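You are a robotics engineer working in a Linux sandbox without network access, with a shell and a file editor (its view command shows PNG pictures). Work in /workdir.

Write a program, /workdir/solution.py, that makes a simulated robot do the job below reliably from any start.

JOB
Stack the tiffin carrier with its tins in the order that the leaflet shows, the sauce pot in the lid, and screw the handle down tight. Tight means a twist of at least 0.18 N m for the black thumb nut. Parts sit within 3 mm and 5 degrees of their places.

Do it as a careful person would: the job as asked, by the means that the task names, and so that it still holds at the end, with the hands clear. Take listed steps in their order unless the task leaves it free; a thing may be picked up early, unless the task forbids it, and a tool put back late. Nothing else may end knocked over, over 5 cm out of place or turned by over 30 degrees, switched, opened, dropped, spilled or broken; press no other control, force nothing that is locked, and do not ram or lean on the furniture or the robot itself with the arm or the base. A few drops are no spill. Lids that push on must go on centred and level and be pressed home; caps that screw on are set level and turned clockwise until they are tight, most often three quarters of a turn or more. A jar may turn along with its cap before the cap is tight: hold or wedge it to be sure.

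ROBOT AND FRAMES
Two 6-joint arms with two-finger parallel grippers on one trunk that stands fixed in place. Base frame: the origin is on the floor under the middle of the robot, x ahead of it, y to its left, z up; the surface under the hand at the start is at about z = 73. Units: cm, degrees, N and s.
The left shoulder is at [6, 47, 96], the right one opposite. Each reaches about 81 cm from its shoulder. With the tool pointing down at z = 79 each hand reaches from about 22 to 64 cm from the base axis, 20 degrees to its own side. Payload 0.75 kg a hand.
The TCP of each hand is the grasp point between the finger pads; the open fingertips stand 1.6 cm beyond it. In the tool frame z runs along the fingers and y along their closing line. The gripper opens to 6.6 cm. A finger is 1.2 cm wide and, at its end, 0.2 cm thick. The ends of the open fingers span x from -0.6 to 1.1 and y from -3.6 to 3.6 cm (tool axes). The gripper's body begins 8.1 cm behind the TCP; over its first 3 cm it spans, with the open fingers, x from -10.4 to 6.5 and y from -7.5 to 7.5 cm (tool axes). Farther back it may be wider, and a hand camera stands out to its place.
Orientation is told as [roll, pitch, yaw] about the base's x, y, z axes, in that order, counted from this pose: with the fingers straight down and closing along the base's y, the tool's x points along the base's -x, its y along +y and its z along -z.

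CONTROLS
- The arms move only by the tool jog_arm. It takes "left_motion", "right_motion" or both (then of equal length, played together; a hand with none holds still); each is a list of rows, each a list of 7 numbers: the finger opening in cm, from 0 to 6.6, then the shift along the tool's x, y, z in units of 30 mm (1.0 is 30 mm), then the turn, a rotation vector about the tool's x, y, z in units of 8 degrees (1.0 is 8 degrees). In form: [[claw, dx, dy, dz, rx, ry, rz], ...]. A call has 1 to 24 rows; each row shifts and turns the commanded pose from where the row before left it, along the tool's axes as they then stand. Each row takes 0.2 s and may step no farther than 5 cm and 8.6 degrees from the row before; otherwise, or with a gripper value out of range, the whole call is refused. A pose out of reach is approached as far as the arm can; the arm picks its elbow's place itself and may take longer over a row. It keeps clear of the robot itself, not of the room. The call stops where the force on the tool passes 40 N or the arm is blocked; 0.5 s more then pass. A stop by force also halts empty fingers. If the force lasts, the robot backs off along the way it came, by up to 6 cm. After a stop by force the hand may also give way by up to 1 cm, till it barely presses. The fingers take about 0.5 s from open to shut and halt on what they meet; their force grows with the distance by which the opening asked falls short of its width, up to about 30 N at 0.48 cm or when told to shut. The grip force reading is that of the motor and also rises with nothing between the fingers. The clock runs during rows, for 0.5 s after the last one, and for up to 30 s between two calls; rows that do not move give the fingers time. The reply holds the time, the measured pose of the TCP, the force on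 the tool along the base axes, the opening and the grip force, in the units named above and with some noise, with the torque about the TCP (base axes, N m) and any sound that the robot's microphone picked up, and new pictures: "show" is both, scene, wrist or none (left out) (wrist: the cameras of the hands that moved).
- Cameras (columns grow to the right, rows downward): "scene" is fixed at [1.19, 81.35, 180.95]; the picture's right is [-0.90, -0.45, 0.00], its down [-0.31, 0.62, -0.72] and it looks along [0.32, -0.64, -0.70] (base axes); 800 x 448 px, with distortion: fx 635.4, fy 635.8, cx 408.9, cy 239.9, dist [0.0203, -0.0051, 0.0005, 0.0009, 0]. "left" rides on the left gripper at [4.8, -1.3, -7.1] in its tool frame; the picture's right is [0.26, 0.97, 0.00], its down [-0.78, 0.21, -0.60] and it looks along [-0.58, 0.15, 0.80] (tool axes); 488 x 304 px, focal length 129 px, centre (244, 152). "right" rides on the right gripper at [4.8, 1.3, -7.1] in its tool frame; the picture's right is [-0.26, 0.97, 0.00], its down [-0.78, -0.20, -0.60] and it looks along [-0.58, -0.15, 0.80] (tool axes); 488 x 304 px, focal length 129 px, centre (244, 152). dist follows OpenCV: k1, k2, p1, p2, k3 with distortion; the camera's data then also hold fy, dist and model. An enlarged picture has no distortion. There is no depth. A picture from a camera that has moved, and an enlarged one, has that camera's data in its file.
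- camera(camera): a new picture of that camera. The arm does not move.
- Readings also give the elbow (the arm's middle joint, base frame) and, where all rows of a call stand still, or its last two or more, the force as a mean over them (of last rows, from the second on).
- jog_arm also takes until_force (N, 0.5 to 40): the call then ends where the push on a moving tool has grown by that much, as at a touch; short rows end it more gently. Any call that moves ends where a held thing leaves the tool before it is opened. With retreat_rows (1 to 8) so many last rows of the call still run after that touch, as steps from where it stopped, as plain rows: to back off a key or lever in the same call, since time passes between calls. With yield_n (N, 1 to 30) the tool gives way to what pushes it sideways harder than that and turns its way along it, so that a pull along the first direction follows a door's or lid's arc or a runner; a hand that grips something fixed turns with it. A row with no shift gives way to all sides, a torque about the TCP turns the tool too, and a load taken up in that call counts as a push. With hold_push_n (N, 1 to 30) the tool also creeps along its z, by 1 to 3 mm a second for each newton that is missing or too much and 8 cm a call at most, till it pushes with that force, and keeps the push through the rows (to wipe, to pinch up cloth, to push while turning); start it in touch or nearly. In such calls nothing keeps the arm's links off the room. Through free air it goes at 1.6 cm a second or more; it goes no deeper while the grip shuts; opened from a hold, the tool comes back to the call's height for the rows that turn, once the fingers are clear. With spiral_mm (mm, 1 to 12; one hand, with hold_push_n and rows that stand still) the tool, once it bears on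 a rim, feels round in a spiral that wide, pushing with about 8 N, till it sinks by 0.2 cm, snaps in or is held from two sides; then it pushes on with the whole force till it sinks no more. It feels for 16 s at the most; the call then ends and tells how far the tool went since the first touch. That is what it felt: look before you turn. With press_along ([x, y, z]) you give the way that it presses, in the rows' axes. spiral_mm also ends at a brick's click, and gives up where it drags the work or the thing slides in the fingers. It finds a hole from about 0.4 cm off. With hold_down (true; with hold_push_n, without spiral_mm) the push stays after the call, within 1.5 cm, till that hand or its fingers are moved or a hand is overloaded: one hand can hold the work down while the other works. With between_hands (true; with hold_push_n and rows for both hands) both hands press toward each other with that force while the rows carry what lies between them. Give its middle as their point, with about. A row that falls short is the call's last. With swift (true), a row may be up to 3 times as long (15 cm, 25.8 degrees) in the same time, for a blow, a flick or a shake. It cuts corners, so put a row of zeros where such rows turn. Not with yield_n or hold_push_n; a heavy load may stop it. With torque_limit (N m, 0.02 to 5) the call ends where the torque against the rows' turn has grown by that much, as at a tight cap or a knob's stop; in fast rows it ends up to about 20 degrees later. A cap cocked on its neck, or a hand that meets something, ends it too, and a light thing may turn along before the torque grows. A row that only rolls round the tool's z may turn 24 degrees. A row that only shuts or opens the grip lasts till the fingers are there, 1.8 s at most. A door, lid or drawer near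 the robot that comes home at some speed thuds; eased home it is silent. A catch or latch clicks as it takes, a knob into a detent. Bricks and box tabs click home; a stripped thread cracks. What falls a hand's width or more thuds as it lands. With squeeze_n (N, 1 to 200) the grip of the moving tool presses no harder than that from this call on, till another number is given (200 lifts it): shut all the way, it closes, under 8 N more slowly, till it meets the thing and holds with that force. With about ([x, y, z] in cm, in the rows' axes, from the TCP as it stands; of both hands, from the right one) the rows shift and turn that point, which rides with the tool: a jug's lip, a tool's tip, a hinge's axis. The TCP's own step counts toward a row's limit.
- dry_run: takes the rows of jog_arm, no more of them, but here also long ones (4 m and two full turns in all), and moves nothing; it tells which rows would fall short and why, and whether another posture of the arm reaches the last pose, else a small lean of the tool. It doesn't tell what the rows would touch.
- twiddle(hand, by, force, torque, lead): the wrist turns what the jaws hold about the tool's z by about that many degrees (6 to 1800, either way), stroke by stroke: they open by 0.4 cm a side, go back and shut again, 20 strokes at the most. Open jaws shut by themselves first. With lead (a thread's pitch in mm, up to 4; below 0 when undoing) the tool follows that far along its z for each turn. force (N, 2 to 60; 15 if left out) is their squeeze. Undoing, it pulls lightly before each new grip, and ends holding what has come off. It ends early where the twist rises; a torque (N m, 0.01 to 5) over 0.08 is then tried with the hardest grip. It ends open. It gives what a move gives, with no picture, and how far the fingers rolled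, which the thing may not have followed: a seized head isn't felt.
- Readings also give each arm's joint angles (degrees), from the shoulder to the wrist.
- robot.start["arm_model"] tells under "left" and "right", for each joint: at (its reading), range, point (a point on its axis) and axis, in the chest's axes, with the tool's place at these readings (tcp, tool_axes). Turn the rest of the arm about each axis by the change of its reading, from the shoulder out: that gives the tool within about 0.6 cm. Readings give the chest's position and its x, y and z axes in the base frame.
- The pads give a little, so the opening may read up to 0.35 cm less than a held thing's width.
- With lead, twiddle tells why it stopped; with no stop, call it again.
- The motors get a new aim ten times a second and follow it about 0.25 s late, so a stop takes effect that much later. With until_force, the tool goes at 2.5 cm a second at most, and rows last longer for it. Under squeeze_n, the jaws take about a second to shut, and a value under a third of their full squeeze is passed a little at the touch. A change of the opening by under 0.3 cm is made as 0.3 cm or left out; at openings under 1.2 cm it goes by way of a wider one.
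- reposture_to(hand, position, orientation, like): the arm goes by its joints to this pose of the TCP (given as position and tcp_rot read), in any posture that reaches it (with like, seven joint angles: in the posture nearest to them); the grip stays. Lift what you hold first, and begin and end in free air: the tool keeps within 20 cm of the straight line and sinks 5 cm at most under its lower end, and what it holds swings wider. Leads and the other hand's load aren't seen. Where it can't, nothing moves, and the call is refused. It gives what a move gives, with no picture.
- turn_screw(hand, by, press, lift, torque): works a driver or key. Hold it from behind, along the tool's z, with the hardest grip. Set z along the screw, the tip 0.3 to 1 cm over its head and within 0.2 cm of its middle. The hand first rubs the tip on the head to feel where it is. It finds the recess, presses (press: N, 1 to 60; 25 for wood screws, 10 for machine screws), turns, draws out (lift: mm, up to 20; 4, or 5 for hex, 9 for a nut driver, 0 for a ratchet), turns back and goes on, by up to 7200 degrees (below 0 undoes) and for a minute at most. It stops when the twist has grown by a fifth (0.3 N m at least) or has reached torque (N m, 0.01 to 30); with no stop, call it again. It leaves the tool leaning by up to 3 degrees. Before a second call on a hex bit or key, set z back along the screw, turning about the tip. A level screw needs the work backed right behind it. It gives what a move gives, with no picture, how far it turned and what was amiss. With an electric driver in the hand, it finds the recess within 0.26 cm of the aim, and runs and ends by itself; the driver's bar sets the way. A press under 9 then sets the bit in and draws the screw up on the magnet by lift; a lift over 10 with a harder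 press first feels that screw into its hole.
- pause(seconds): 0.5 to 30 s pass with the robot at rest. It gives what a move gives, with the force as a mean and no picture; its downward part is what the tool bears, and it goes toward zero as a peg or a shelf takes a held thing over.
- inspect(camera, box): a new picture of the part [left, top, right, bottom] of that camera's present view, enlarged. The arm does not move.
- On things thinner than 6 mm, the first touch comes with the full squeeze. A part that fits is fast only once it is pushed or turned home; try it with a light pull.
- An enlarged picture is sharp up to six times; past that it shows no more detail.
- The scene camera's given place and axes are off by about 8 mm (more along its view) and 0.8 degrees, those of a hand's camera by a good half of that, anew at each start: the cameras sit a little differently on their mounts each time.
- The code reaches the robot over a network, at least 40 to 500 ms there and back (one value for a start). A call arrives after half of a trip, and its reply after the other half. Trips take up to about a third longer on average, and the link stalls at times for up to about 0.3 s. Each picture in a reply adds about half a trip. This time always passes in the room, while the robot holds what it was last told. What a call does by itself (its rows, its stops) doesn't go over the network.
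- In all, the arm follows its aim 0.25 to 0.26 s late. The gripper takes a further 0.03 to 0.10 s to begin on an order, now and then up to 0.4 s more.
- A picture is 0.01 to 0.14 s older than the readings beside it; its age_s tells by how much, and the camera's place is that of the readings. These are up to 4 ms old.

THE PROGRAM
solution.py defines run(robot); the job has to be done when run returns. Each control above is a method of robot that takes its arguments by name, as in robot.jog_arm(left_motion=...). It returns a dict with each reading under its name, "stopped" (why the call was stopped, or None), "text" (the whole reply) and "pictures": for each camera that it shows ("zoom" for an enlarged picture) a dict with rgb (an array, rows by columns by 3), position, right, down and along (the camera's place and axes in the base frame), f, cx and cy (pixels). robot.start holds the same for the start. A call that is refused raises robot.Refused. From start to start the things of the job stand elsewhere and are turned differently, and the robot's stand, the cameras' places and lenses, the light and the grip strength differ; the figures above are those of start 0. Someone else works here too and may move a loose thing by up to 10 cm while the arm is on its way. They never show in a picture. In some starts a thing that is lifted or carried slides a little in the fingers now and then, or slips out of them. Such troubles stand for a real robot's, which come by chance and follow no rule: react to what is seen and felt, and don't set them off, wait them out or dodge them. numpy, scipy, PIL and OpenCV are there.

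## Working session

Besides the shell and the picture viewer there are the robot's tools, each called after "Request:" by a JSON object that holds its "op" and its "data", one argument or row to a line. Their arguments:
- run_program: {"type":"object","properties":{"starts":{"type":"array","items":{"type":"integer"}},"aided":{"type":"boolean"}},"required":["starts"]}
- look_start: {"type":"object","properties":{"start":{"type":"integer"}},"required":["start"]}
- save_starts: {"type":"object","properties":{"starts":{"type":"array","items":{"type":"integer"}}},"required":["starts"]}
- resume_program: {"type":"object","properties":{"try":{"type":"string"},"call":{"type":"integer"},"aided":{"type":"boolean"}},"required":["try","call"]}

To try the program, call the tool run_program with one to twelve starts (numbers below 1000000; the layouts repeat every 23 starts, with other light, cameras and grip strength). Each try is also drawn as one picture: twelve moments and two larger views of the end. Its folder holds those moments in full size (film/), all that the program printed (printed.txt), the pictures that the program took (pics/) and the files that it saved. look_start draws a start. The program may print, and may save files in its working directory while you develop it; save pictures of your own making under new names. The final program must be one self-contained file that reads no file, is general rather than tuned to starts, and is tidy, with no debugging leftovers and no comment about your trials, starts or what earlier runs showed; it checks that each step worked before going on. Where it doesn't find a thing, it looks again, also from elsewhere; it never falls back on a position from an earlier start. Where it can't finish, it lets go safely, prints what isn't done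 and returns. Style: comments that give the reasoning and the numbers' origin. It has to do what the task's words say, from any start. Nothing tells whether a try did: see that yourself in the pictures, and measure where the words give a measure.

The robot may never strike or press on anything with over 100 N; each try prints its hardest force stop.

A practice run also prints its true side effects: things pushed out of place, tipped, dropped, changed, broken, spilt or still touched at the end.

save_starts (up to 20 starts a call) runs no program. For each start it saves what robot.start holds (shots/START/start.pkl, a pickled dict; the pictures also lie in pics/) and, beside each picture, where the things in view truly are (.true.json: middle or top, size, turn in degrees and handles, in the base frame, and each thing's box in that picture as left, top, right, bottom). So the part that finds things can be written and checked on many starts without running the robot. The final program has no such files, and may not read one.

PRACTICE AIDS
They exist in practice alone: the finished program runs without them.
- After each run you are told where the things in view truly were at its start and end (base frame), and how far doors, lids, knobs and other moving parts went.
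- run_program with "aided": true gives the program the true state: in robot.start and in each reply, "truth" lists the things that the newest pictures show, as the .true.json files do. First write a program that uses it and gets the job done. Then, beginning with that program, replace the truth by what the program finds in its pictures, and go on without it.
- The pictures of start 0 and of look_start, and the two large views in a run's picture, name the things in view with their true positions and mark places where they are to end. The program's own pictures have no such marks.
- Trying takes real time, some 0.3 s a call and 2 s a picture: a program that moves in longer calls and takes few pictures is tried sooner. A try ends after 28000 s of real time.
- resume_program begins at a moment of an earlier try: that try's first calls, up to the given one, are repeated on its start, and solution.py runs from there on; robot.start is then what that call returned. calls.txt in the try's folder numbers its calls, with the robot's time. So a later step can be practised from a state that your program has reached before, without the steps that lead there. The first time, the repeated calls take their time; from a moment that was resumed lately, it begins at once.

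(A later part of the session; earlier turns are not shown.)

```bash
cd /workdir && cat src/6_finding.py src/7_arm.py src/8_room.py
```

```text
# ---------------------------------------------------------------------------
# Finding things. The pictures are laid flat onto level planes; a thing is where
# its edges and its colours, each at its own height, agree with them.
# ---------------------------------------------------------------------------

CELL = .25
CORNER = np.array([10., -80.])          # the map spans what the arms can reach
MAP_SIZE = (288, 576)
BOARD_BLUE = np.array([100., 138., 175.])       # the board in neutral light, for the white balance
TIN_COLOURS = ("green", "red", "white", "yellow")


def paints(rgb):
    """How much each pixel of a white-balanced picture looks like each paint, from 0 to 1."""
    r, g, b = np.moveaxis(rgb, -1, 0)
    top = np.maximum(np.maximum(r, g), b) + 10

    def above(value, level, width):
        return np.clip((value - level) / width + .5, 0, 1)

    bright = above(top, 105, 40)
    return {"blue": above((b - r) / top, .2, .1) * above((b - g) / top, .08, .08) * above(top, 60, 20),
            "green": above((g - np.maximum(r, b)) / top, .08, .12),
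            "red": above((r - np.maximum(g, b)) / top, .25, .2) * above((b - g) / top, -.16, .12),
            "yellow": above((g - b) / top, .25, .2) * above((g - r) / top, -.33, .1) * above((r - g) / top, 0, .1),
            "white": (1 - above((top - np.minimum(np.minimum(r, g), b)) / top, .24, .14)) * bright,
            "black": 1 - bright}


def balance(pictures):
    """Gives each picture the colours it would have in neutral light, going by the blue board."""
    for arm in {p.arm for p in pictures}:
        own = np.vstack([p.rgb[p.free] for p in pictures if p.arm is arm]).astype(np.float32)
        blue = own[(own[:, 2] > 1.25 * own[:, 0]) & (own[:, 2] > 50)]
        if len(blue) < 500:
            raise Trouble("the board is not in view")
        arm.gain = (BOARD_BLUE / np.median(blue, axis=0)).astype(np.float32)


class Map:
    """Some pictures, laid flat at any height and merged, the nearer view counting more."""

    def __init__(self, pictures):
        self.pictures, self.layers = pictures, {}

    def layer(self, z):
        if z not in self.layers:
            x, y = np.indices(MAP_SIZE).reshape(2, -1) * CELL + CORNER[:, None]
            total, sums = 1e-6, {}
            for picture in self.pictures:
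                points = carry(inv(picture.camera()), np.c_[x, y, np.full_like(x, z)])
                lookup = picture.pixels(points).reshape(*MAP_SIZE, 2).astype(np.float32)
                weight = (picture.shows(points) * (30 / np.linalg.norm(points, axis=1)) ** 4).reshape(MAP_SIZE)
                flat = cv2.remap(picture.smooth, lookup, None, cv2.INTER_LINEAR)
                # Edges as complex numbers of twice their direction: both signs of a step add up, clutter cancels.
                edge = ((cv2.Sobel(flat, -1, 0, 1) + 1j * cv2.Sobel(flat, -1, 1, 0)) ** 2).sum(2) / 64
                fields = paints(cv2.remap(picture.rgb, lookup, None, cv2.INTER_LINEAR) * picture.arm.gain)
                fields["edge"] = edge / (np.abs(edge) + 5 ** 2)
                total = total + weight
                sums = {key: sums.get(key, 0) + weight * field for key, field in fields.items()}
            self.layers[z] = {key: fft.fft2((value / total).astype(np.complex64)) for key, value in sums.items()}
        return self.layers[z]

    def match(self, marks):
        """For each cell, the weighted sum of the fields under marks (field, point, weight) set off from it."""
        total = 0
        for field, points, weights in marks:
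            heights = np.round(points[:, 2] / .8) * .8 + TABLE_TOP
            for z in np.unique(heights):
                kernel = np.zeros(MAP_SIZE, np.complex64)
                cells = np.round(points[heights == z, :2] / CELL).astype(int)
                np.add.at(kernel, tuple(cells.T), weights[heights == z])
                total = total + self.layer(z)[field] * fft.fft2(kernel).conj()
        return fft.ifft2(total).real


def patch(x, y, z, inside=lambda x, y: True):
    return np.array([[a, b, z] for a in np.arange(*x, CELL) for b in np.arange(*y, CELL) if inside(a, b)])


def ring(inner, outer, z, x=0.):
    return patch((-outer, outer), (-outer, outer), z, lambda a, b: inner <= np.hypot(a, b) <= outer) + [x, 0, 0]


@functools.lru_cache(None)
def looks(kind, colour):
    """The colours by which a part is known from above: (paint, points, weight)."""
    def both_ears(z):
        return np.vstack([ring(.5, .95, z, x) for x in RODS[:, 0]])

    if kind == "tin":
        return [(colour, both_ears(3.3), .7), (colour, ring(5.1, 5.45, 3.6), .3)]
    return {"lid": [("green", ring(0, 5.2, .4), .7), ("green", both_ears(.9), .3)],
            "frame": [("white", ring(0, 5.2, .8), .7), ("white", both_ears(.8), .3), ("white", ring(6.3, 7, .8), -.5)],
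            "pot": [("white", ring(0, 1.9, 2.7), .6)],
            "handle": [("black", patch((-2.75, 2.8), (-.5, .6), 4.6), .7), ("white", both_ears(.4), .3)],
            "nut": [("black", ring(.4, 1., 1.3), 1.), ("black", ring(2., 2.6, 1.3), -1.)]}[kind]


def search(chart, kind, colour=None, rest=np.eye(4)):
    """The best score of a part in each cell of the map, and the heading that gives it."""
    rest = shift(z=BOARD_TOP - TABLE_TOP) @ rest
    points, directions = outline(SHAPES[kind], carry(inv(rest), [0, 0, 1e3]), CELL,
                                 lambda p: p[:, 2] < 6)     # the rods' tips are too small to count
    best, headings = np.full(MAP_SIZE, -9.), np.zeros(MAP_SIZE)
    for angle in [0] if kind in ("pot", "nut") else range(0, 180, 4):
        pose = turn_z(angle) @ rest
        along = directions @ pose[:3, :3].T
        marks = [("edge", carry(pose, points), -(along[:, 0] + 1j * along[:, 1]) ** 2 / len(points))]
        marks += [(paint, carry(pose, where), np.full(len(where), weight / len(where)))
                  for paint, where, weight in looks(kind, colour)]
        score = chart.match(marks)
        headings[score > best] = angle
        best = np.maximum(best, score)
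    return best, headings


def find_board(pictures):
    chart = Map(pictures)
    blue = fft.ifft2(chart.layer(BOARD_TOP)["blue"]).real > .5
    blue = cv2.morphologyEx(blue.astype(np.uint8), cv2.MORPH_OPEN, np.ones((7, 7), np.uint8))
    if blue.sum() * CELL ** 2 < 1000:       # a third of its area
        raise Trouble("the board is not in view")
    centre, (width, length), angle = cv2.minAreaRect(np.argwhere(blue).astype(np.float32))
    return shift(*(CORNER + CELL * np.array(centre)), TABLE_TOP) @ turn_z(angle + 90 * (length > width))


def board_only(picture):
    """The picture with nothing left in it but the board's silhouette, so that no other edge can be taken for it."""
    blue = (paints(picture.rgb * picture.arm.gain)["blue"] > .5) & picture.free
    blue = cv2.morphologyEx(blue.astype(np.uint8), cv2.MORPH_OPEN, np.ones((5, 5), np.uint8))
    plain = copy.copy(picture)
    plain.smooth = np.zeros_like(picture.smooth)
    if blue.any():
        cv2.fillConvexPoly(plain.smooth, cv2.convexHull(cv2.findNonZero(blue)), (99, 99, 99))
    plain.smooth = cv2.GaussianBlur(plain.smooth, (0, 0), 1.5)
    return plain


def on_leaflet(board, across, up):
    """Points on the leaflet, whose foot is about 23 cm behind the board's middle and which leans back by 30 degrees."""
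    return board[:3, 3] + np.stack([23 + up / 2, across, up * np.cos(30 * RAD)], axis=-1)


def read_order(picture, board):
    """The tins' colours from the bottom up in the leaflet's drawing of the finished carrier, or None.

    The drawing is in the bottom row: four bands of colour with the green lid as a fifth. Every
    order is tried at every place there, and is as good as its worst band. White is the lack of paint.
    """
    points = on_leaflet(board, *np.meshgrid(np.arange(-34, 34, .1), np.arange(-4, 16, .1)))
    lookup = picture.pixels(carry(inv(picture.camera()), points.reshape(-1, 3))).astype(np.float32)
    paint = paints(cv2.remap(picture.rgb, lookup.reshape(*points.shape[:2], 2), None, cv2.INTER_LINEAR)
                   * picture.arm.gain)
    paint["white"] = 1 - np.max([paint[colour] for colour in TIN_COLOURS if colour != "white"], axis=0)
    scores = collections.defaultdict(float)
    for pitch in range(10, 14):     # mm; 11.5 on the sheet, which may stand nearer or farther
        band = {colour: cv2.blur(paint[colour], (14, pitch)) for colour in TIN_COLOURS}
        for order in itertools.permutations(TIN_COLOURS):
            bands = [np.roll(band[colour], -i * pitch, 0) for i, colour in enumerate(order + ("green",))]
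            scores[order] = max(scores[order], np.min(bands, axis=0).max())
    best, second = sorted(scores, key=scores.get)[:-3:-1]
    debug("leaflet", best, scores[best], second, scores[second])
    return best if scores[best] > max(.5, scores[second] + .1) else None


# ---------------------------------------------------------------------------
# Moving an arm
# ---------------------------------------------------------------------------

OPEN = 6.6
# Friction holds each joint until its command is this far ahead (degrees, measured on the arms).
PLAY = np.array([.15, .8, .35, .18, .22, .15])


class Stopped(Trouble):
    """The robot ended a move early."""


def between(a, b, step, turn):
    """Poses from a (left out) to b on a straight line, `step` cm and `turn` degrees apart at the most."""
    way = to_vector(inv(a) @ b)
    count = int(max(np.linalg.norm(way[:3]) / step, np.linalg.norm(way[3:]) / turn)) + 1
    return [a @ from_vector(way * i / count) for i in range(1, count + 1)]


class Arm(Linkage):
    """One arm. `read` is its reading, `aim` its command, and `tool` where it really is."""

    def __init__(self, robot, name):
        self.robot, self.name, self.side = robot, name, 1 if name == "right" else -1
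        start = robot.start
        self.read = shift()
        self.note(start)
        self.aim, self.claw, self.gain = self.read, OPEN, np.ones(3, np.float32)
        self.play, self.synced = np.zeros(6), False
        super().__init__(np.add(start["chest position"], start["arm_model"][name]["point"][1]),
                         inv(self.read) @ camera_pose(start["pictures"][name]))
        self.parked = self.forward([30 * self.side, -30, 110, 0, 100, 0])       # high up, near its shoulder

    def note(self, reply):
        before, self.read = self.read, shift(*reply[self.name + "_position"])
        self.read[:3, :3] = Rotation.from_euler("xyz", reply[self.name + "_tcp_rot"], degrees=True).as_matrix()
        self.read = self.read @ DOWN
        self.gap, self.force = reply[self.name + "_finger_gap"], np.array(reply[self.name + "_ft_force"])
        self.reply = reply
        # The tool's local error outlasts small moves.
        if (np.abs(to_vector(inv(before) @ self.read)) > [6, 6, 6, 12, 12, 12]).any():
            self.stance = Place(shift(), STANCE)

    @property
    def tool(self):
        return self.true(self.read) @ self.stance.pose

    def blocks(self, gap=None):
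        return hand_blocks(round(self.gap if gap is None else gap, 1), self.side)

    def send(self, aims, **options):
        """Commands a row for each pose, or more where it would pass a row's limits of 5 cm and 8.6 degrees."""
        aims = [pose for a, b in zip([self.aim] + aims, aims) for pose in between(a, b, 4.8, 8.4)]
        for first in range(0, len(aims), 24):
            path, sag = [self.aim] + aims[first:first + 24], self.sag()
            rows = [[self.claw, *(to_vector(inv(a) @ b) / [3, 3, 3, 8, 8, 8]).tolist()] for a, b in zip(path, path[1:])]
            self.note(self.robot.jog_arm(**{self.name + "_motion": rows}, **options))
            self.aim = path[-1]
            for step in np.diff([self.joints(pose) for pose in path], axis=0):
                self.play = np.clip(self.play + step, -PLAY, PLAY)
            if self.reply["stopped"]:
                self.guess_aim(sag)
                raise Stopped(f"the {self.name} arm stopped: {self.reply['stopped']}")

    def sag(self):
        """How far the joints' commands are ahead of them on account of the weight that they bear."""
        return self.joints(self.aim) - self.play - self.joints(self.read)

    def guess_aim(self, sag):
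        """After a call that chose its own end, the command is known only roughly."""
        self.aim, self.play, self.synced = self.forward(self.joints(self.read) + sag), np.zeros(6), False

    def sync(self):
        """Rows are steps from a command that no reading tells. A move by joints sets it to a known pose."""
        if not self.synced:
            angles = Rotation.from_matrix((self.aim @ DOWN)[:3, :3]).as_euler("xyz", degrees=True)
            self.note(self.robot.reposture_to(hand=self.name, position=self.aim[:3, 3].tolist(),
                                              orientation=angles.tolist()))
            self.synced = True

    def follow(self, angles, **options):
        """Goes through joint readings. The command leads each joint by its sag and, while it turns, its play."""
        way = np.clip(np.diff([self.joints(self.read), *angles], axis=0) / .06, -1, 1)
        self.send([self.forward(q) for q in angles + way * PLAY + self.sag()], **options)

    def move(self, goal, step=1., **options):
        poses = between(self.read, self.as_read(goal @ inv(self.stance.pose)), step, min(4 * step, 6))
        self.follow([self.joints(pose) for pose in poses], **options)

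    def nudge(self, turns):
        """Turns some joints a little, and leaves the others at rest in the middle of their play."""
        self.follow([self.joints(self.read) + turns])

    def miss(self, goal, at=np.eye(4)):
        """How far a frame `at` on the tool is from where `goal` wants it: a shift and a turn, in the base's axes."""
        now, wanted = self.tool @ at, goal @ at
        return np.r_[wanted[:3, 3] - now[:3, 3], to_vector(wanted @ inv(now))[3:]]

    def settle(self, goal, within=.15, tries=5, step=1.):
        """Moves, and moves again by what friction and sag have left over."""
        for _ in range(tries):
            self.move(goal, step)
            miss = self.miss(goal)
            if np.linalg.norm(miss[:3]) < within and np.linalg.norm(miss[3:]) < 5 * within:
                break
        return np.linalg.norm(miss[:3])

    def trim(self, goal, points, within, tries=12):
        """Brings points on the tool over their places at `goal`, by the wrist alone; returns the worst miss.

        The joints stick and slip by some tenths of a degree, which is least harm at the wrist.
        Each try lands anew, and a joint that is near enough is left alone.
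        """
        for attempt in range(tries + 1):
            now = carry(self.tool, points)
            miss = (carry(goal, points) - now)[:, :2]
            worst = np.linalg.norm(miss, axis=1).max()
            if worst < within * (1 + attempt / tries) or attempt == tries:
                return worst
            _, pivots, axes = self.chain(self.joints(self.read))
            effect = np.array([np.cross(axes[j], now - pivots[j])[:, :2].ravel() * RAD for j in (3, 4, 5)]).T
            turns = np.linalg.solve(effect.T @ effect + 1e-4 * np.eye(3), effect.T @ miss.ravel())
            size = np.abs(effect * turns).max(0)
            self.nudge(np.r_[0, 0, 0, turns * (size >= min(.6 * within, size.max()))])

    def roll(self, to, step=23., **options):
        """Turns the last joint alone to an angle; a row that only rolls may turn 24 degrees. True if it got there."""
        turn, sag = to - self.joints(self.aim)[5], self.sag()
        count = min(int(abs(turn) / step) + 1, 24)
        rows = [[self.claw, 0, 0, 0, 0, 0, turn / count / 8]] * count
        self.note(self.robot.jog_arm(**{self.name + "_motion": rows}, **options))
        if self.reply["stopped"]:
            self.guess_aim(sag)
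        else:
            self.aim, self.play[5] = self.aim @ turn_z(turn), np.sign(turn) * PLAY[5]
        return not self.reply["stopped"]

    def grip(self, opening, **options):
        self.claw = float(opening)
        self.send([self.aim] * 3, **options)

    def develop(self, data):
        """A picture also tells the newest reading: the arm creeps on for a second after a move."""
        picture = Picture(data, self)
        self.read = picture.read
        return picture

    def picture(self):
        return self.develop(self.robot.camera(camera=self.name)["pictures"][self.name])

    def zoom(self, whole, point, radius):
        """An enlarged picture of what lies within `radius` cm of a point, or None if that is out of view."""
        point = carry(inv(whole.camera()), [point])
        size = np.array(whole.rgb.shape[1::-1])
        middle = whole.pixels(point)[0]
        if point[0, 2] < 1 or (middle < 0).any() or (middle > size).any():
            return None
        # Away from the picture's middle the wide lens stretches things by 1 / cos^2 of the angle.
        pixels = radius * whole.f * np.linalg.norm(point) / point[0, 2] ** 2
        half = size / 2 * np.clip(2 * pixels / size[1], 1 / 6, 1)
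        middle = np.clip(middle, half, size - half)
        reply = self.robot.inspect(camera=self.name, box=np.r_[middle - half, middle + half].tolist())
        return self.develop(reply["pictures"]["zoom"])


# ---------------------------------------------------------------------------
# Keeping clear: the room between a hand, its load and everything else
# ---------------------------------------------------------------------------

def gap_to(solids, pose, cloud):
    """The least distance from a shape at `pose` to a cloud of points; 5 cm stands for any more."""
    local = carry(inv(pose), cloud)
    local = local[bounds(solids).distance(local) < 5]
    if not len(local):
        return 5.
    return min(5., *(solid.distance(local).min() for solid in solids))


class Room:
    """The surroundings, less the things that a move is meant to touch, with shapes (solids, pose) added."""

    def __init__(self, world, *left_out, added=()):
        self.board = world.board.pose[:3, 3]
        shapes = [(t.solids, t.pose) for t in world.things if t not in (world.board, *left_out)]
        self.cloud = np.vstack([carry(pose, skin(solids)) for solids, pose in [*shapes, *added]])

    def furniture(self, points):
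        """The least distance from points to the furniture.

        The leaflet, 27 high and 42 wide, stands 2 cm or more behind the board and leans back by
        30 degrees. A wall rises 13 cm beyond the board's right end and a fridge 20 beyond its left.
        The robot's stand is 83 high and ends at x = 20.
        """
        x, y, z = (points - self.board).T
        leaflet = np.maximum(np.maximum((19 - x) * .87 + z * .5, np.abs(y) - 30), z - 28)
        stand = np.maximum(points[:, 0] - 20, points[:, 2] - 84)
        return min(leaflet.min(), stand.min(), 57 + y.min(), 64 - y.max())

    def around(self, arm, tool, gap=None, load=None):
        """The room round a hand at `tool`, and round its load, which is (solids, pose in the hand)."""
        blocks = arm.blocks(gap)
        points = carry(tool, corners(blocks))
        # The fingertips have to come close to the board; the body behind them doesn't.
        body = points[corners(blocks)[:, 2] < -2, 2].min() - BOARD_TOP
        room = min(gap_to(blocks, tool, self.cloud), self.furniture(points), body)
        _, _, elbow, wrist, _, _ = arm.chain(arm.joints(tool))[1]
        along = np.clip((self.cloud - elbow) @ (wrist - elbow) / FOREARM ** 2, 0, 1)
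        room = min(room, np.linalg.norm(self.cloud - elbow - np.outer(along, wrist - elbow), axis=1).min() - 3.5)
        return min(room, self.round_thing(load[0], tool @ load[1])) if load else room

    def round_thing(self, solids, pose):
        return min(gap_to(solids, pose, self.cloud), self.furniture(carry(pose, skin(solids))))


def sweep(arm, a, b):
    """Poses from a to b. The wrist moves as the first three joints would move it, and the
    tool turns about the vertical, the way round that its last joint allows: a level load stays level."""
    qa, qb = arm.joints(a), arm.joints(b)
    spin = (qb - qa) @ [1, 0, 0, 0, 0, -1]
    rest = np.r_[0, 0, 0, to_vector(inv(a) @ turn_z(-spin) @ b)[3:]]
    for count in itertools.count(int(max(abs(spin) / 7, np.abs(qb - qa)[:3].max() / 4)) + 1, 3):
        poses = [a]
        for t in np.arange(1, count + 1) / count:
            pose = turn_z(t * spin) @ a @ from_vector(t * rest)
            pose[:3, 3] = arm.chain(qa + t * (qb - qa))[1][3]
            poses.append(pose @ shift(z=HAND))
        steps = np.abs([to_vector(inv(p) @ q) for p, q in zip(poses, poses[1:])])
        if np.linalg.norm(steps[:, :3], axis=1).max() < 2.5 and np.linalg.norm(steps[:, 3:], axis=1).max() < 7.5:
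            return poses[1:]


def lifted(arm, tool, z):
    """The pose raised to height z, and drawn toward the shoulder as far as reach asks."""
    pose = shift(z=max(z - tool[2, 3], 0)) @ tool
    wrist = carry(pose, [0, 0, -HAND]) - arm.shoulder
    out = np.hypot(*wrist[:2])
    limit = np.sqrt(max(59.6 ** 2 - wrist[2] ** 2, 0))      # the straight arm spans 60.6
    return shift(*(wrist[:2] / out * min(limit - out, 0))) @ pose


SIDESTEPS = [shift()] + [turn_z(a) @ shift(d) @ turn_z(-a) for d in (4, 9, 15) for a in range(0, 360, 45)]
# 2.5 cm covers the sag and the lag of an arm on the move.
BERTH = 2.5


def route(arm, start, goal, room, load=None):
    """The lowest clear way between two readings, so that what slips falls least far; None if there is none."""
    def space(pose):
        return room.around(arm, arm.true(pose), load=load) if arm.slack(pose) > -4 else -9.

    def clear(poses, needed):
        return all(space(pose) >= needed for pose in poses[len(poses) // 2:] + poses[:len(poses) // 2])

    def exits(end, z):
        """Roomy poses at height z to which the tool can rise from an end, coming no nearer to things than it is."""
        tops = (lifted(arm, step @ end, z) for step in SIDESTEPS)
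        needed = min(space(end) - .4, 1.5)
        return list(itertools.islice((top for top in tops if space(top) >= BERTH
                                      and clear(sweep(arm, end, top), needed)), 3))

    for z in TABLE_TOP + np.array([6, 10, 14, 19, 24, 28, 33]):
        for detour, a, b in itertools.product((0, .25), exits(start, z), exits(goal, z)):
            across = sweep(arm, a, b)
            if detour:
                middle = across[len(across) // 2]
                middle = shift(*(arm.shoulder - middle[:3, 3])[:2] * detour) @ middle
                across = sweep(arm, a, middle) + sweep(arm, middle, b)
            if clear(across, BERTH - .3):
                # Each leg ends with a pause, or the lagging arm would cut the corner.
                return sweep(arm, start, a) + [a] + across + [b] + sweep(arm, b, goal)
    return None
```

```bash
cd /workdir && cat src/9a_scout.py src/9b_plans.py src/9c_worker.py
```

```text
# ---------------------------------------------------------------------------
# Looking round
# ---------------------------------------------------------------------------

# Views of the right arm that cover its half of the table from above the rods, with the wrist
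# turned enough to tell its errors apart: the TCP's place, its heading, and leans ahead and aside.
VIEWS = [((31, -39, 103), 0, 0, 0), ((51, -39, 103), 0, 8, 0), ((44, -30, 102), 100, 0, 12),
         ((50, -17, 103), 15, 15, 0), ((46, -13, 103), 15, 52, 0), ((33, -13, 103), 0, 0, -8),
         ((42, -26, 102), -75, 0, -10)]
PARTS = [(colour + " tin", "tin") for colour in TIN_COLOURS] + [
    ("lid", "lid"), ("frame", "frame"), ("pot", "pot"), ("handle", "handle"), ("nut 1", "nut"), ("nut 2", "nut")]
GRID = np.dstack([*(np.indices(MAP_SIZE) * CELL + CORNER[:, None, None]), np.full(MAP_SIZE, BOARD_TOP)])
PADS = shift(.2, 0, 1.)         # the middle of the fingertips' hold, in the tool's frame
# How a held thing may have swung or slid there, in steps that one fit can bridge.
SLIPS = [shift(), turn_x(4), turn_x(-4), shift(z=.6), shift(x=.6), shift(x=-.6)] + [
    turn(sign * angle) for angle in (3, 8, 16, 24) for turn in (turn_y, turn_z) for sign in (1, -1)]


class Lost(Trouble):
    """A thing is not where it was believed to be."""

    def __init__(self, thing):
        super().__init__(f"the {thing.name} is not where it was")
        self.thing = thing


def view_pose(arm, place, yaw, ahead, aside):
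    return (shift(*np.multiply(place, [1, arm.side, 1])) @ turn_z(arm.side * yaw) @ turn_y(-ahead)
            @ turn_x(arm.side * aside) @ DOWN)


def feet(thing, pose):
    """Points that must be on the board for a thing to stand flat on it."""
    return carry(pose, RODS if thing.kind == "handle" else np.zeros((1, 3)))


def moved_by(thing, pose):
    """How far another pose would take a thing, seen from above; round things have no heading."""
    points = RODS * (thing.kind not in ("pot", "nut"))
    return np.linalg.norm((carry(pose, points) - carry(thing.pose, points))[:, :2], axis=1).max()


class Scout:
    """Finds the things and keeps track of them."""

    def __init__(self, robot):
        self.left, self.right = self.arms = [Arm(robot, "left"), Arm(robot, "right")]
        self.world = World(self.arms)
        self.part = {name: Thing(name, kind) for name, kind in PARTS}
        self.frame = self.part["frame"]

    def load(self, arm):
        return next((thing for thing in self.world.things if thing.place.hand is arm), None)

    def other(self, arm):
        return self.left if arm is self.right else self.right

    def travel(self, arm, goal):
        """Takes a hand, with its load, to about a pose, clear of everything."""
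        thing, other = self.load(arm), self.other(arm)
        room = Room(self.world, thing, added=[(other.blocks(), other.tool)])
        arm.sync()
        poses = route(arm, arm.read, arm.as_read(goal), room, thing and (thing.solids, thing.place.pose))
        if poses is None:
            raise Trouble(f"the {arm.name} hand finds no clear way")
        arm.follow([arm.joints(pose) for pose in poses])

    def park(self, arm):
        if np.linalg.norm(arm.miss(arm.parked)[:3]) > 5:
            self.travel(arm, arm.true(arm.parked))

    def survey(self):
        for arm in self.arms:
            # Tipping the shoulder back lifts the hand, also from the edge of its reach.
            arm.send(sweep(arm, arm.aim, arm.forward(arm.joints(arm.aim) + [0, -10, 0, 0, 5, 0])))
        pictures = []
        for arm in (self.right, self.left):
            arm.send(sweep(arm, arm.aim, arm.parked))
            arm.sync()
        for arm in self.arms:
            for view in VIEWS:
                arm.send(sweep(arm, arm.aim, view_pose(arm, *view)))
                pictures.append(arm.picture())
            arm.send(sweep(arm, arm.aim, arm.parked))
        self.calibrate(pictures)
        chart = Map(pictures)
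        missing = [thing for thing in self.part.values() if not self.find(thing, chart)]
        self.world.lasting = len(self.world.sightings)
        for thing in missing:
            self.seek(thing)

    def calibrate(self, pictures):
        """The board's straight edges, seen in many postures, give the arms' errors."""
        world = self.world
        balance(pictures)
        world.board = Thing("board", "board", Place(find_board(pictures), [3, 3, .01, .02, .02, 3]))
        world.things.append(world.board)
        world.refine([board_only(picture) for picture in pictures], [world.board], (6, 6, 3), .25)
        world.sightings.clear()
        if len(world.refine(pictures, [world.board], (1.5, .7), .25)) < len(pictures) / 2:
            raise Trouble("the board's edges don't match the pictures")

    def stand(self, thing, pose):
        """Gives a thing a new place; away from the board's edge it stands flat."""
        if self.world.inside(feet(thing, pose)).min() > .8 and tilt(pose) < 5 and abs(pose[2, 3] - BOARD_TOP) < 1:
            thing.place = Place(on_board(pose), FLAT)
        else:
            thing.place = Place(pose, LOOSE)

    def find(self, thing, chart):
        """Searches a map for a thing, where nothing else is known to be."""
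        world = self.world
        if thing in world.things:
            world.things.remove(thing)
        score, headings = search(chart, *thing.top)
        free = world.inside(GRID) > -13
        for other in world.things:
            if other is not world.board and not other.place.hand:
                taken = {"nut": 2.2, "pot": 3, "handle": 1.5}.get(other.kind, 5.5)
                free &= np.linalg.norm(GRID[..., :2] - other.pose[:2, 3], axis=2) > taken
        cell = np.unravel_index(np.where(free, score, -9).argmax(), MAP_SIZE)
        if score[cell] < .75:
            debug("not found", thing.name, score[cell])
            return False
        # Of the two headings that look alike, keep to the one that the thing had.
        flipped = bool(thing.place) and np.cos((headings[cell] - heading(thing.pose)) * RAD) < 0
        thing.place = Place(shift(*GRID[cell]) @ turn_z(headings[cell] + 180 * flipped), LOOSE)
        world.refine(chart.pictures, [thing], (1.2, .8), .4)
        rough = thing.place
        self.stand(thing, thing.pose)
        world.sightings = [sighting for sighting in world.sightings if sighting.place is not rough]
        matches = [fit.match for fit in world.refine(chart.pictures, [thing], (.5,), .4)]
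        debug("found", thing.name, score[cell], pp(thing.pose), np.array(matches))
        if max(matches, default=0) < thing.match:
            return False
        world.things.append(thing)
        return True

    def seek(self, thing):
        """Looks for a thing from one view after another, beginning where it was last seen."""
        last = thing.pose if thing.place else self.world.board.pose
        if thing in self.world.things:
            self.world.things.remove(thing)
        views = [(arm, view_pose(arm, *view)) for arm in self.arms if not self.load(arm) for view in VIEWS]
        pictures = []
        for arm, view in sorted(views, key=lambda item: apart(item[1], last)):
            if not self.load(self.other(arm)):
                self.park(self.other(arm))
            self.travel(arm, view)
            pictures.append(arm.picture())
            if self.find(thing, Map(pictures)):
                return
        raise Trouble(f"the {thing.name} is not to be seen")

    def confirm(self, thing, pictures):
        """Measures a standing thing anew. False if it was moved; it has then been found again."""
        fits = [fit for picture in pictures if (fit := self.world.trial(picture, thing, (1., .4)))]
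        best = max(fits, key=lambda fit: fit.match, default=None)
        if best and best.match > thing.match:
            found = best.picture.camera() @ best.found
            moved = moved_by(thing, found)
            if moved > .3:
                self.stand(thing, found)
            self.world.refine(pictures, [thing], (.4,))
            debug("confirm", thing.name, best.match, "moved", moved, pp(thing.pose))
            return moved < 1.5
        debug("confirm failed", thing.name, best and best.match)
        if not self.find(thing, Map(pictures)):
            raise Lost(thing)
        return False

    def track(self, thing, picture, witnesses=()):
        """Measures how a held thing sits in the fingers, in a picture from that hand.

        From one side, a swung thing can look much like a straight one. So each way that it may
        have slipped is also held against other pictures, and has to fit the better the larger it is.
        """
        hand, before, options = thing.place.hand, thing.place.pose, []
        for slip in SLIPS:
            fit = self.world.trial(picture, thing, (.5, .2), hand.tool @ PADS @ slip @ inv(PADS) @ before)
            pose = fit and hand.lens() @ fit.found
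            if not fit or any(np.abs(carry(pose, RODS) - carry(other, RODS)).max() < .06
                              and np.abs(pose[:3, 2] - other[:3, 2]).max() < RAD for _, _, other in options):
                continue
            seen = [self.world.trial(witness, thing, (.25,), hand.tool @ pose) for witness in witnesses]
            change = np.abs(to_vector(inv(PADS) @ pose @ inv(before) @ PADS)) @ [.04, .04, .04, .008, .008, .004]
            options.append((np.mean([other.match for other in [fit] + seen if other]) - change, fit, pose))
            if fit.match > .88 and options[-1][0] > .8:
                break
        score, fit, pose = max(options, key=lambda option: option[0], default=(0, None, None))
        if not fit or fit.match < .5:
            raise Lost(thing)
        thing.place = Place(pose, HELD, hand)
        self.world.sightings.append(Sighting(fit, thing.place))
        debug("track", thing.name, fit.match, score, len(options), to_vector(inv(PADS) @ pose @ inv(before) @ PADS))
# ---------------------------------------------------------------------------
# Grasps, and choosing where to take and to put things
# ---------------------------------------------------------------------------

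# pose: the tool in the thing's frame. opening: the fingers on the way in. width: what they close on.
# fits: the part can go onto the carrier when held so.
Grasp = collections.namedtuple("Grasp", "pose opening width cost fits")
ABOVE = 5.      # the hand looks from this high over a grasp, and leaves by the same way


def pinch(azimuth, radius, z, spin, lean, depth):
    """A tool whose pads meet a point, with the fingertips `depth` beyond it, leaning about its closing line.

    At a spin of 90 degrees the closing line is radial. The pads' middle is 0.2 cm along the tool's x.
    A leaning finger's corner hangs lower, so it goes in less deep.
    """
    return (turn_z(azimuth) @ shift(radius, 0, z) @ turn_z(spin) @ DOWN @ turn_y(lean)
            @ shift(-.2 * (radius > 0), 0, depth - 1.6 - .55 * abs(np.sin(lean * RAD))))


@functools.lru_cache(None)
def grasps(kind, side):
    leans, found = (0, 12, -12, 24, -24), []
    for azimuth, lean in itertools.product(range(0, 360, 15), leans):
        cost, from_ear = abs(lean) / 12, min(azimuth % 180, -azimuth % 180)
        if kind == "tin" and from_ear >= 30:
            # By the wall, short of the food. Only half way between the ears does the hand pass
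            # between the rods, and only on one side of the fingers does the camera see an ear.
            found += [Grasp(pinch(azimuth, 5.36, 3., spin * side, lean, .85), 2.6, .26, cost + (spin > 0),
                            from_ear == 90 and spin < 0 and not lean) for spin in (-90, 90)]
        elif kind == "lid":
            found.append(Grasp(pinch(azimuth, 0, 1.1, 90, lean, .45), OPEN, 5.2, cost, not from_ear and cost < 2))
        elif kind == "pot":
            found.append(Grasp(pinch(azimuth, 0, 2., 90, lean, .45), 6.2, 4.4, cost, cost < 2))
        elif kind == "nut":
            found.append(Grasp(pinch(azimuth, 0, 1.3, 90, lean, .65), 4., 2.6, cost, not lean))
        elif kind == "handle" and not from_ear:
            found.append(Grasp(pinch(azimuth, 0, 4.4, 0, lean, .9), 3.6, 1.64, cost, cost < 2))
        elif kind == "frame" and not from_ear:
            # By a rod below its thread, closing along the frame so that it can't swing down.
            found += [Grasp(pinch(azimuth, ROD_X, 16.2, spin, lean, .8), 3., .6, cost, False) for spin in (-90, 90)]
    return found


def merit(arm, pose, grasp, room):
    """How good a grasp of a thing at `pose` is; None where it is out of reach or too close to something."""
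    tool = pose @ grasp.pose
    ease = arm.ease(tool)
    ease = min(ease, arm.ease(shift(z=ABOVE) @ tool)) if ease > 2 else ease
    if ease <= 2:
        return None
    clear = min(room.around(arm, shift(z=z) @ tool, grasp.opening) for z in (0, 2.5))
    above = room.around(arm, shift(z=ABOVE) @ tool, OPEN) if clear > .5 else 0
    if above < 1:
        return None
    return min(ease, 20) / 10 + min(clear, above, 2.5) - grasp.cost


def ranked(arm, thing, pose, room, fitting=False):
    """The possible grasps of a thing at `pose` as (merit, grasp), best first."""
    options = [(merit(arm, pose, grasp, room), grasp) for grasp in grasps(thing.kind, arm.side)
               if grasp.fits or not fitting]
    return sorted((option for option in options if option[0] is not None), key=lambda option: -option[0])


def spots(world, margin, step):
    """Level places on the board, `margin` within its edge."""
    points = carry(world.board.pose, [[u, v, .8] for u in np.arange(margin - 44, 44.1 - margin, step)
                                      for v in np.arange(margin - 17, 17.1 - margin, step)])
    return np.c_[points[:, :2], np.full(len(points), BOARD_TOP)]


def reach(arm, points):
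    return np.linalg.norm((points - arm.shoulder)[..., :2], axis=-1)


def plan_move(world, thing, wanted, added=()):
    """An arm, its grasp and a free place to take a thing to; None if there are none.

    `wanted(place, room)` gives a place's merit, or None. Shapes in `added` will come to stand in the room.
    """
    left, right = world.arms
    now, later = Room(world, thing), Room(world, thing, added=added)
    radius = {"nut": 1.3, "pot": 2.2, "handle": 5.}.get(thing.kind, TIN_RADIUS)
    points = spots(world, min(radius + 1.5, 4.), 2.)
    free = np.array([np.linalg.norm(later.cloud[:, :2] - point[:2], axis=1).min() for point in points]) - radius
    for arm in (right, left):
        picks, plans, good = ranked(arm, thing, thing.pose, now), [], 0
        # Roomy places come first that the right hand reaches with ease; a leaning tool reaches 8 cm farther.
        cost = np.abs(reach(right, points) - 43).clip(9) + reach(arm, points).clip(58) - 2 * free.clip(max=7)
        cost += .1 * np.linalg.norm(points - thing.pose[:3, 3], axis=1)
        possible = (free > 1.2) & (reach(arm, points) < 66 + radius) & bool(picks)
        for point in points[possible][np.argsort(cost[possible])][:80]:
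            before, worth = len(plans), None
            for angle in range(0, 360, 15 if radius > 3 else 45):
                place = shift(*point) @ turn_z(angle)
                if world.inside(feet(thing, place)).min() < 2.5 or later.round_thing(thing.solids, place) < 1.2:
                    continue
                worth = wanted(place, later) if radius > 3 or not angle else worth
                both = ((merit(arm, place, grasp, now), first, grasp) for first, grasp in picks)
                option = worth is not None and next((option for option in both if option[0] is not None), None)
                if option:
                    # A long turn of the wrist makes a thing swing in the fingers.
                    turn = abs(arm.joints(place @ option[2].pose)[5] - arm.joints(thing.pose @ option[2].pose)[5])
                    plans.append((worth + option[0] + option[1] - turn / 180, arm, option[2], place))
            good += len(plans) > before
            if good == 4:
                break
        if plans:
            return max(plans, key=lambda plan: plan[0])[1:]
    return None


def best_merit(arm, thing, place, room, fitting):
    return max((worth for worth, _ in ranked(arm, thing, place, room, fitting)), default=None)


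# ---------------------------------------------------------------------------
# Taking things and putting them down
# ---------------------------------------------------------------------------

class Worker(Scout):
    def pick(self, arm, thing, grasp):
        """Takes a thing. False if it turns out to stand elsewhere, so that the grasp must be chosen anew."""
        self.make_way(arm, thing.pose)
        arm.claw = OPEN
        self.travel(arm, shift(z=ABOVE) @ thing.pose @ grasp.pose)
        if not self.confirm(thing, [arm.picture()]):
            return False
        arm.claw = grasp.opening
        arm.settle(shift(z=2.5) @ thing.pose @ grasp.pose, .3, 2)
        if not self.confirm(thing, [arm.picture()]):
            return False
        goal = thing.pose @ grasp.pose
        arm.settle(shift(z=1) @ goal, .2, 3)
        arm.settle(goal, step=.5)
        debug("at", thing.name, arm.miss(goal), arm.force)
        arm.grip(0)
        debug("shut", arm.gap, grasp.width, arm.miss(goal))
        if not grasp.width - .45 < arm.gap < grasp.width + .3 or arm.gap < .12:
            self.withdraw(arm, grasp.opening)
            raise Trouble(f"the fingers missed the {thing.name}")
        self.grasp[arm] = grasp
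        thing.place = Place(inv(arm.tool) @ thing.pose, HELD, arm)
        arm.settle(shift(z=3) @ arm.tool, .5, 2, .5)
        self.track(thing, arm.picture())
        return True

    def make_way(self, arm, pose):
        """Parks the other hand if it is near where this one is to work."""
        if apart(self.other(arm).tool, pose) < 30:
            self.park(self.other(arm))

    def withdraw(self, arm, opening, height=ABOVE):
        arm.grip(opening)
        arm.move(shift(z=height) @ arm.tool)

    def put(self, arm, place):
        thing = self.load(arm)
        self.make_way(arm, place)
        self.travel(arm, shift(z=2.5) @ place @ inv(thing.place.pose))
        self.track(thing, arm.picture())
        goal = place @ inv(thing.place.pose)
        arm.settle(shift(z=.8) @ goal, .3, 3)
        arm.settle(goal, .2, 2, .3)
        debug("put", thing.name, arm.miss(goal), arm.force)
        self.stand(thing, thing.pose)
        self.withdraw(arm, self.grasp[arm].opening)
        arm.grip(OPEN)
        self.confirm(thing, [arm.picture()])

    def relocate(self, thing, wanted, added=()):
        """Moves a thing to a place that is `wanted`. False if there is no way to."""
        plan = plan_move(self.world, thing, wanted, added)
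        if plan:
            arm, grasp, place = plan
            debug("relocate", thing.name, arm.name, pp(place), grasp.cost)
            if self.pick(arm, thing, grasp):
                self.put(arm, place)
        return bool(plan)

    def fetch(self, thing):
        """Gets a thing into the right hand, held so that it can go onto the carrier."""
        arm = self.right
        for _ in range(7):
            if self.load(arm) is thing:
                return
            room = Room(self.world, thing)
            options = ranked(arm, thing, thing.pose, room, fitting=True)
            if options:
                self.pick(arm, thing, options[0][1])
            elif not self.relocate(thing, lambda place, room: best_merit(arm, thing, place, room, True)):
                # Second best is a place from which the right hand can move it on.
                if ranked(arm, thing, thing.pose, room) or not self.relocate(
                        thing, lambda place, room: best_merit(arm, thing, place, room, False)):
                    break
        raise Trouble(f"the {thing.name} could not be taken")
```

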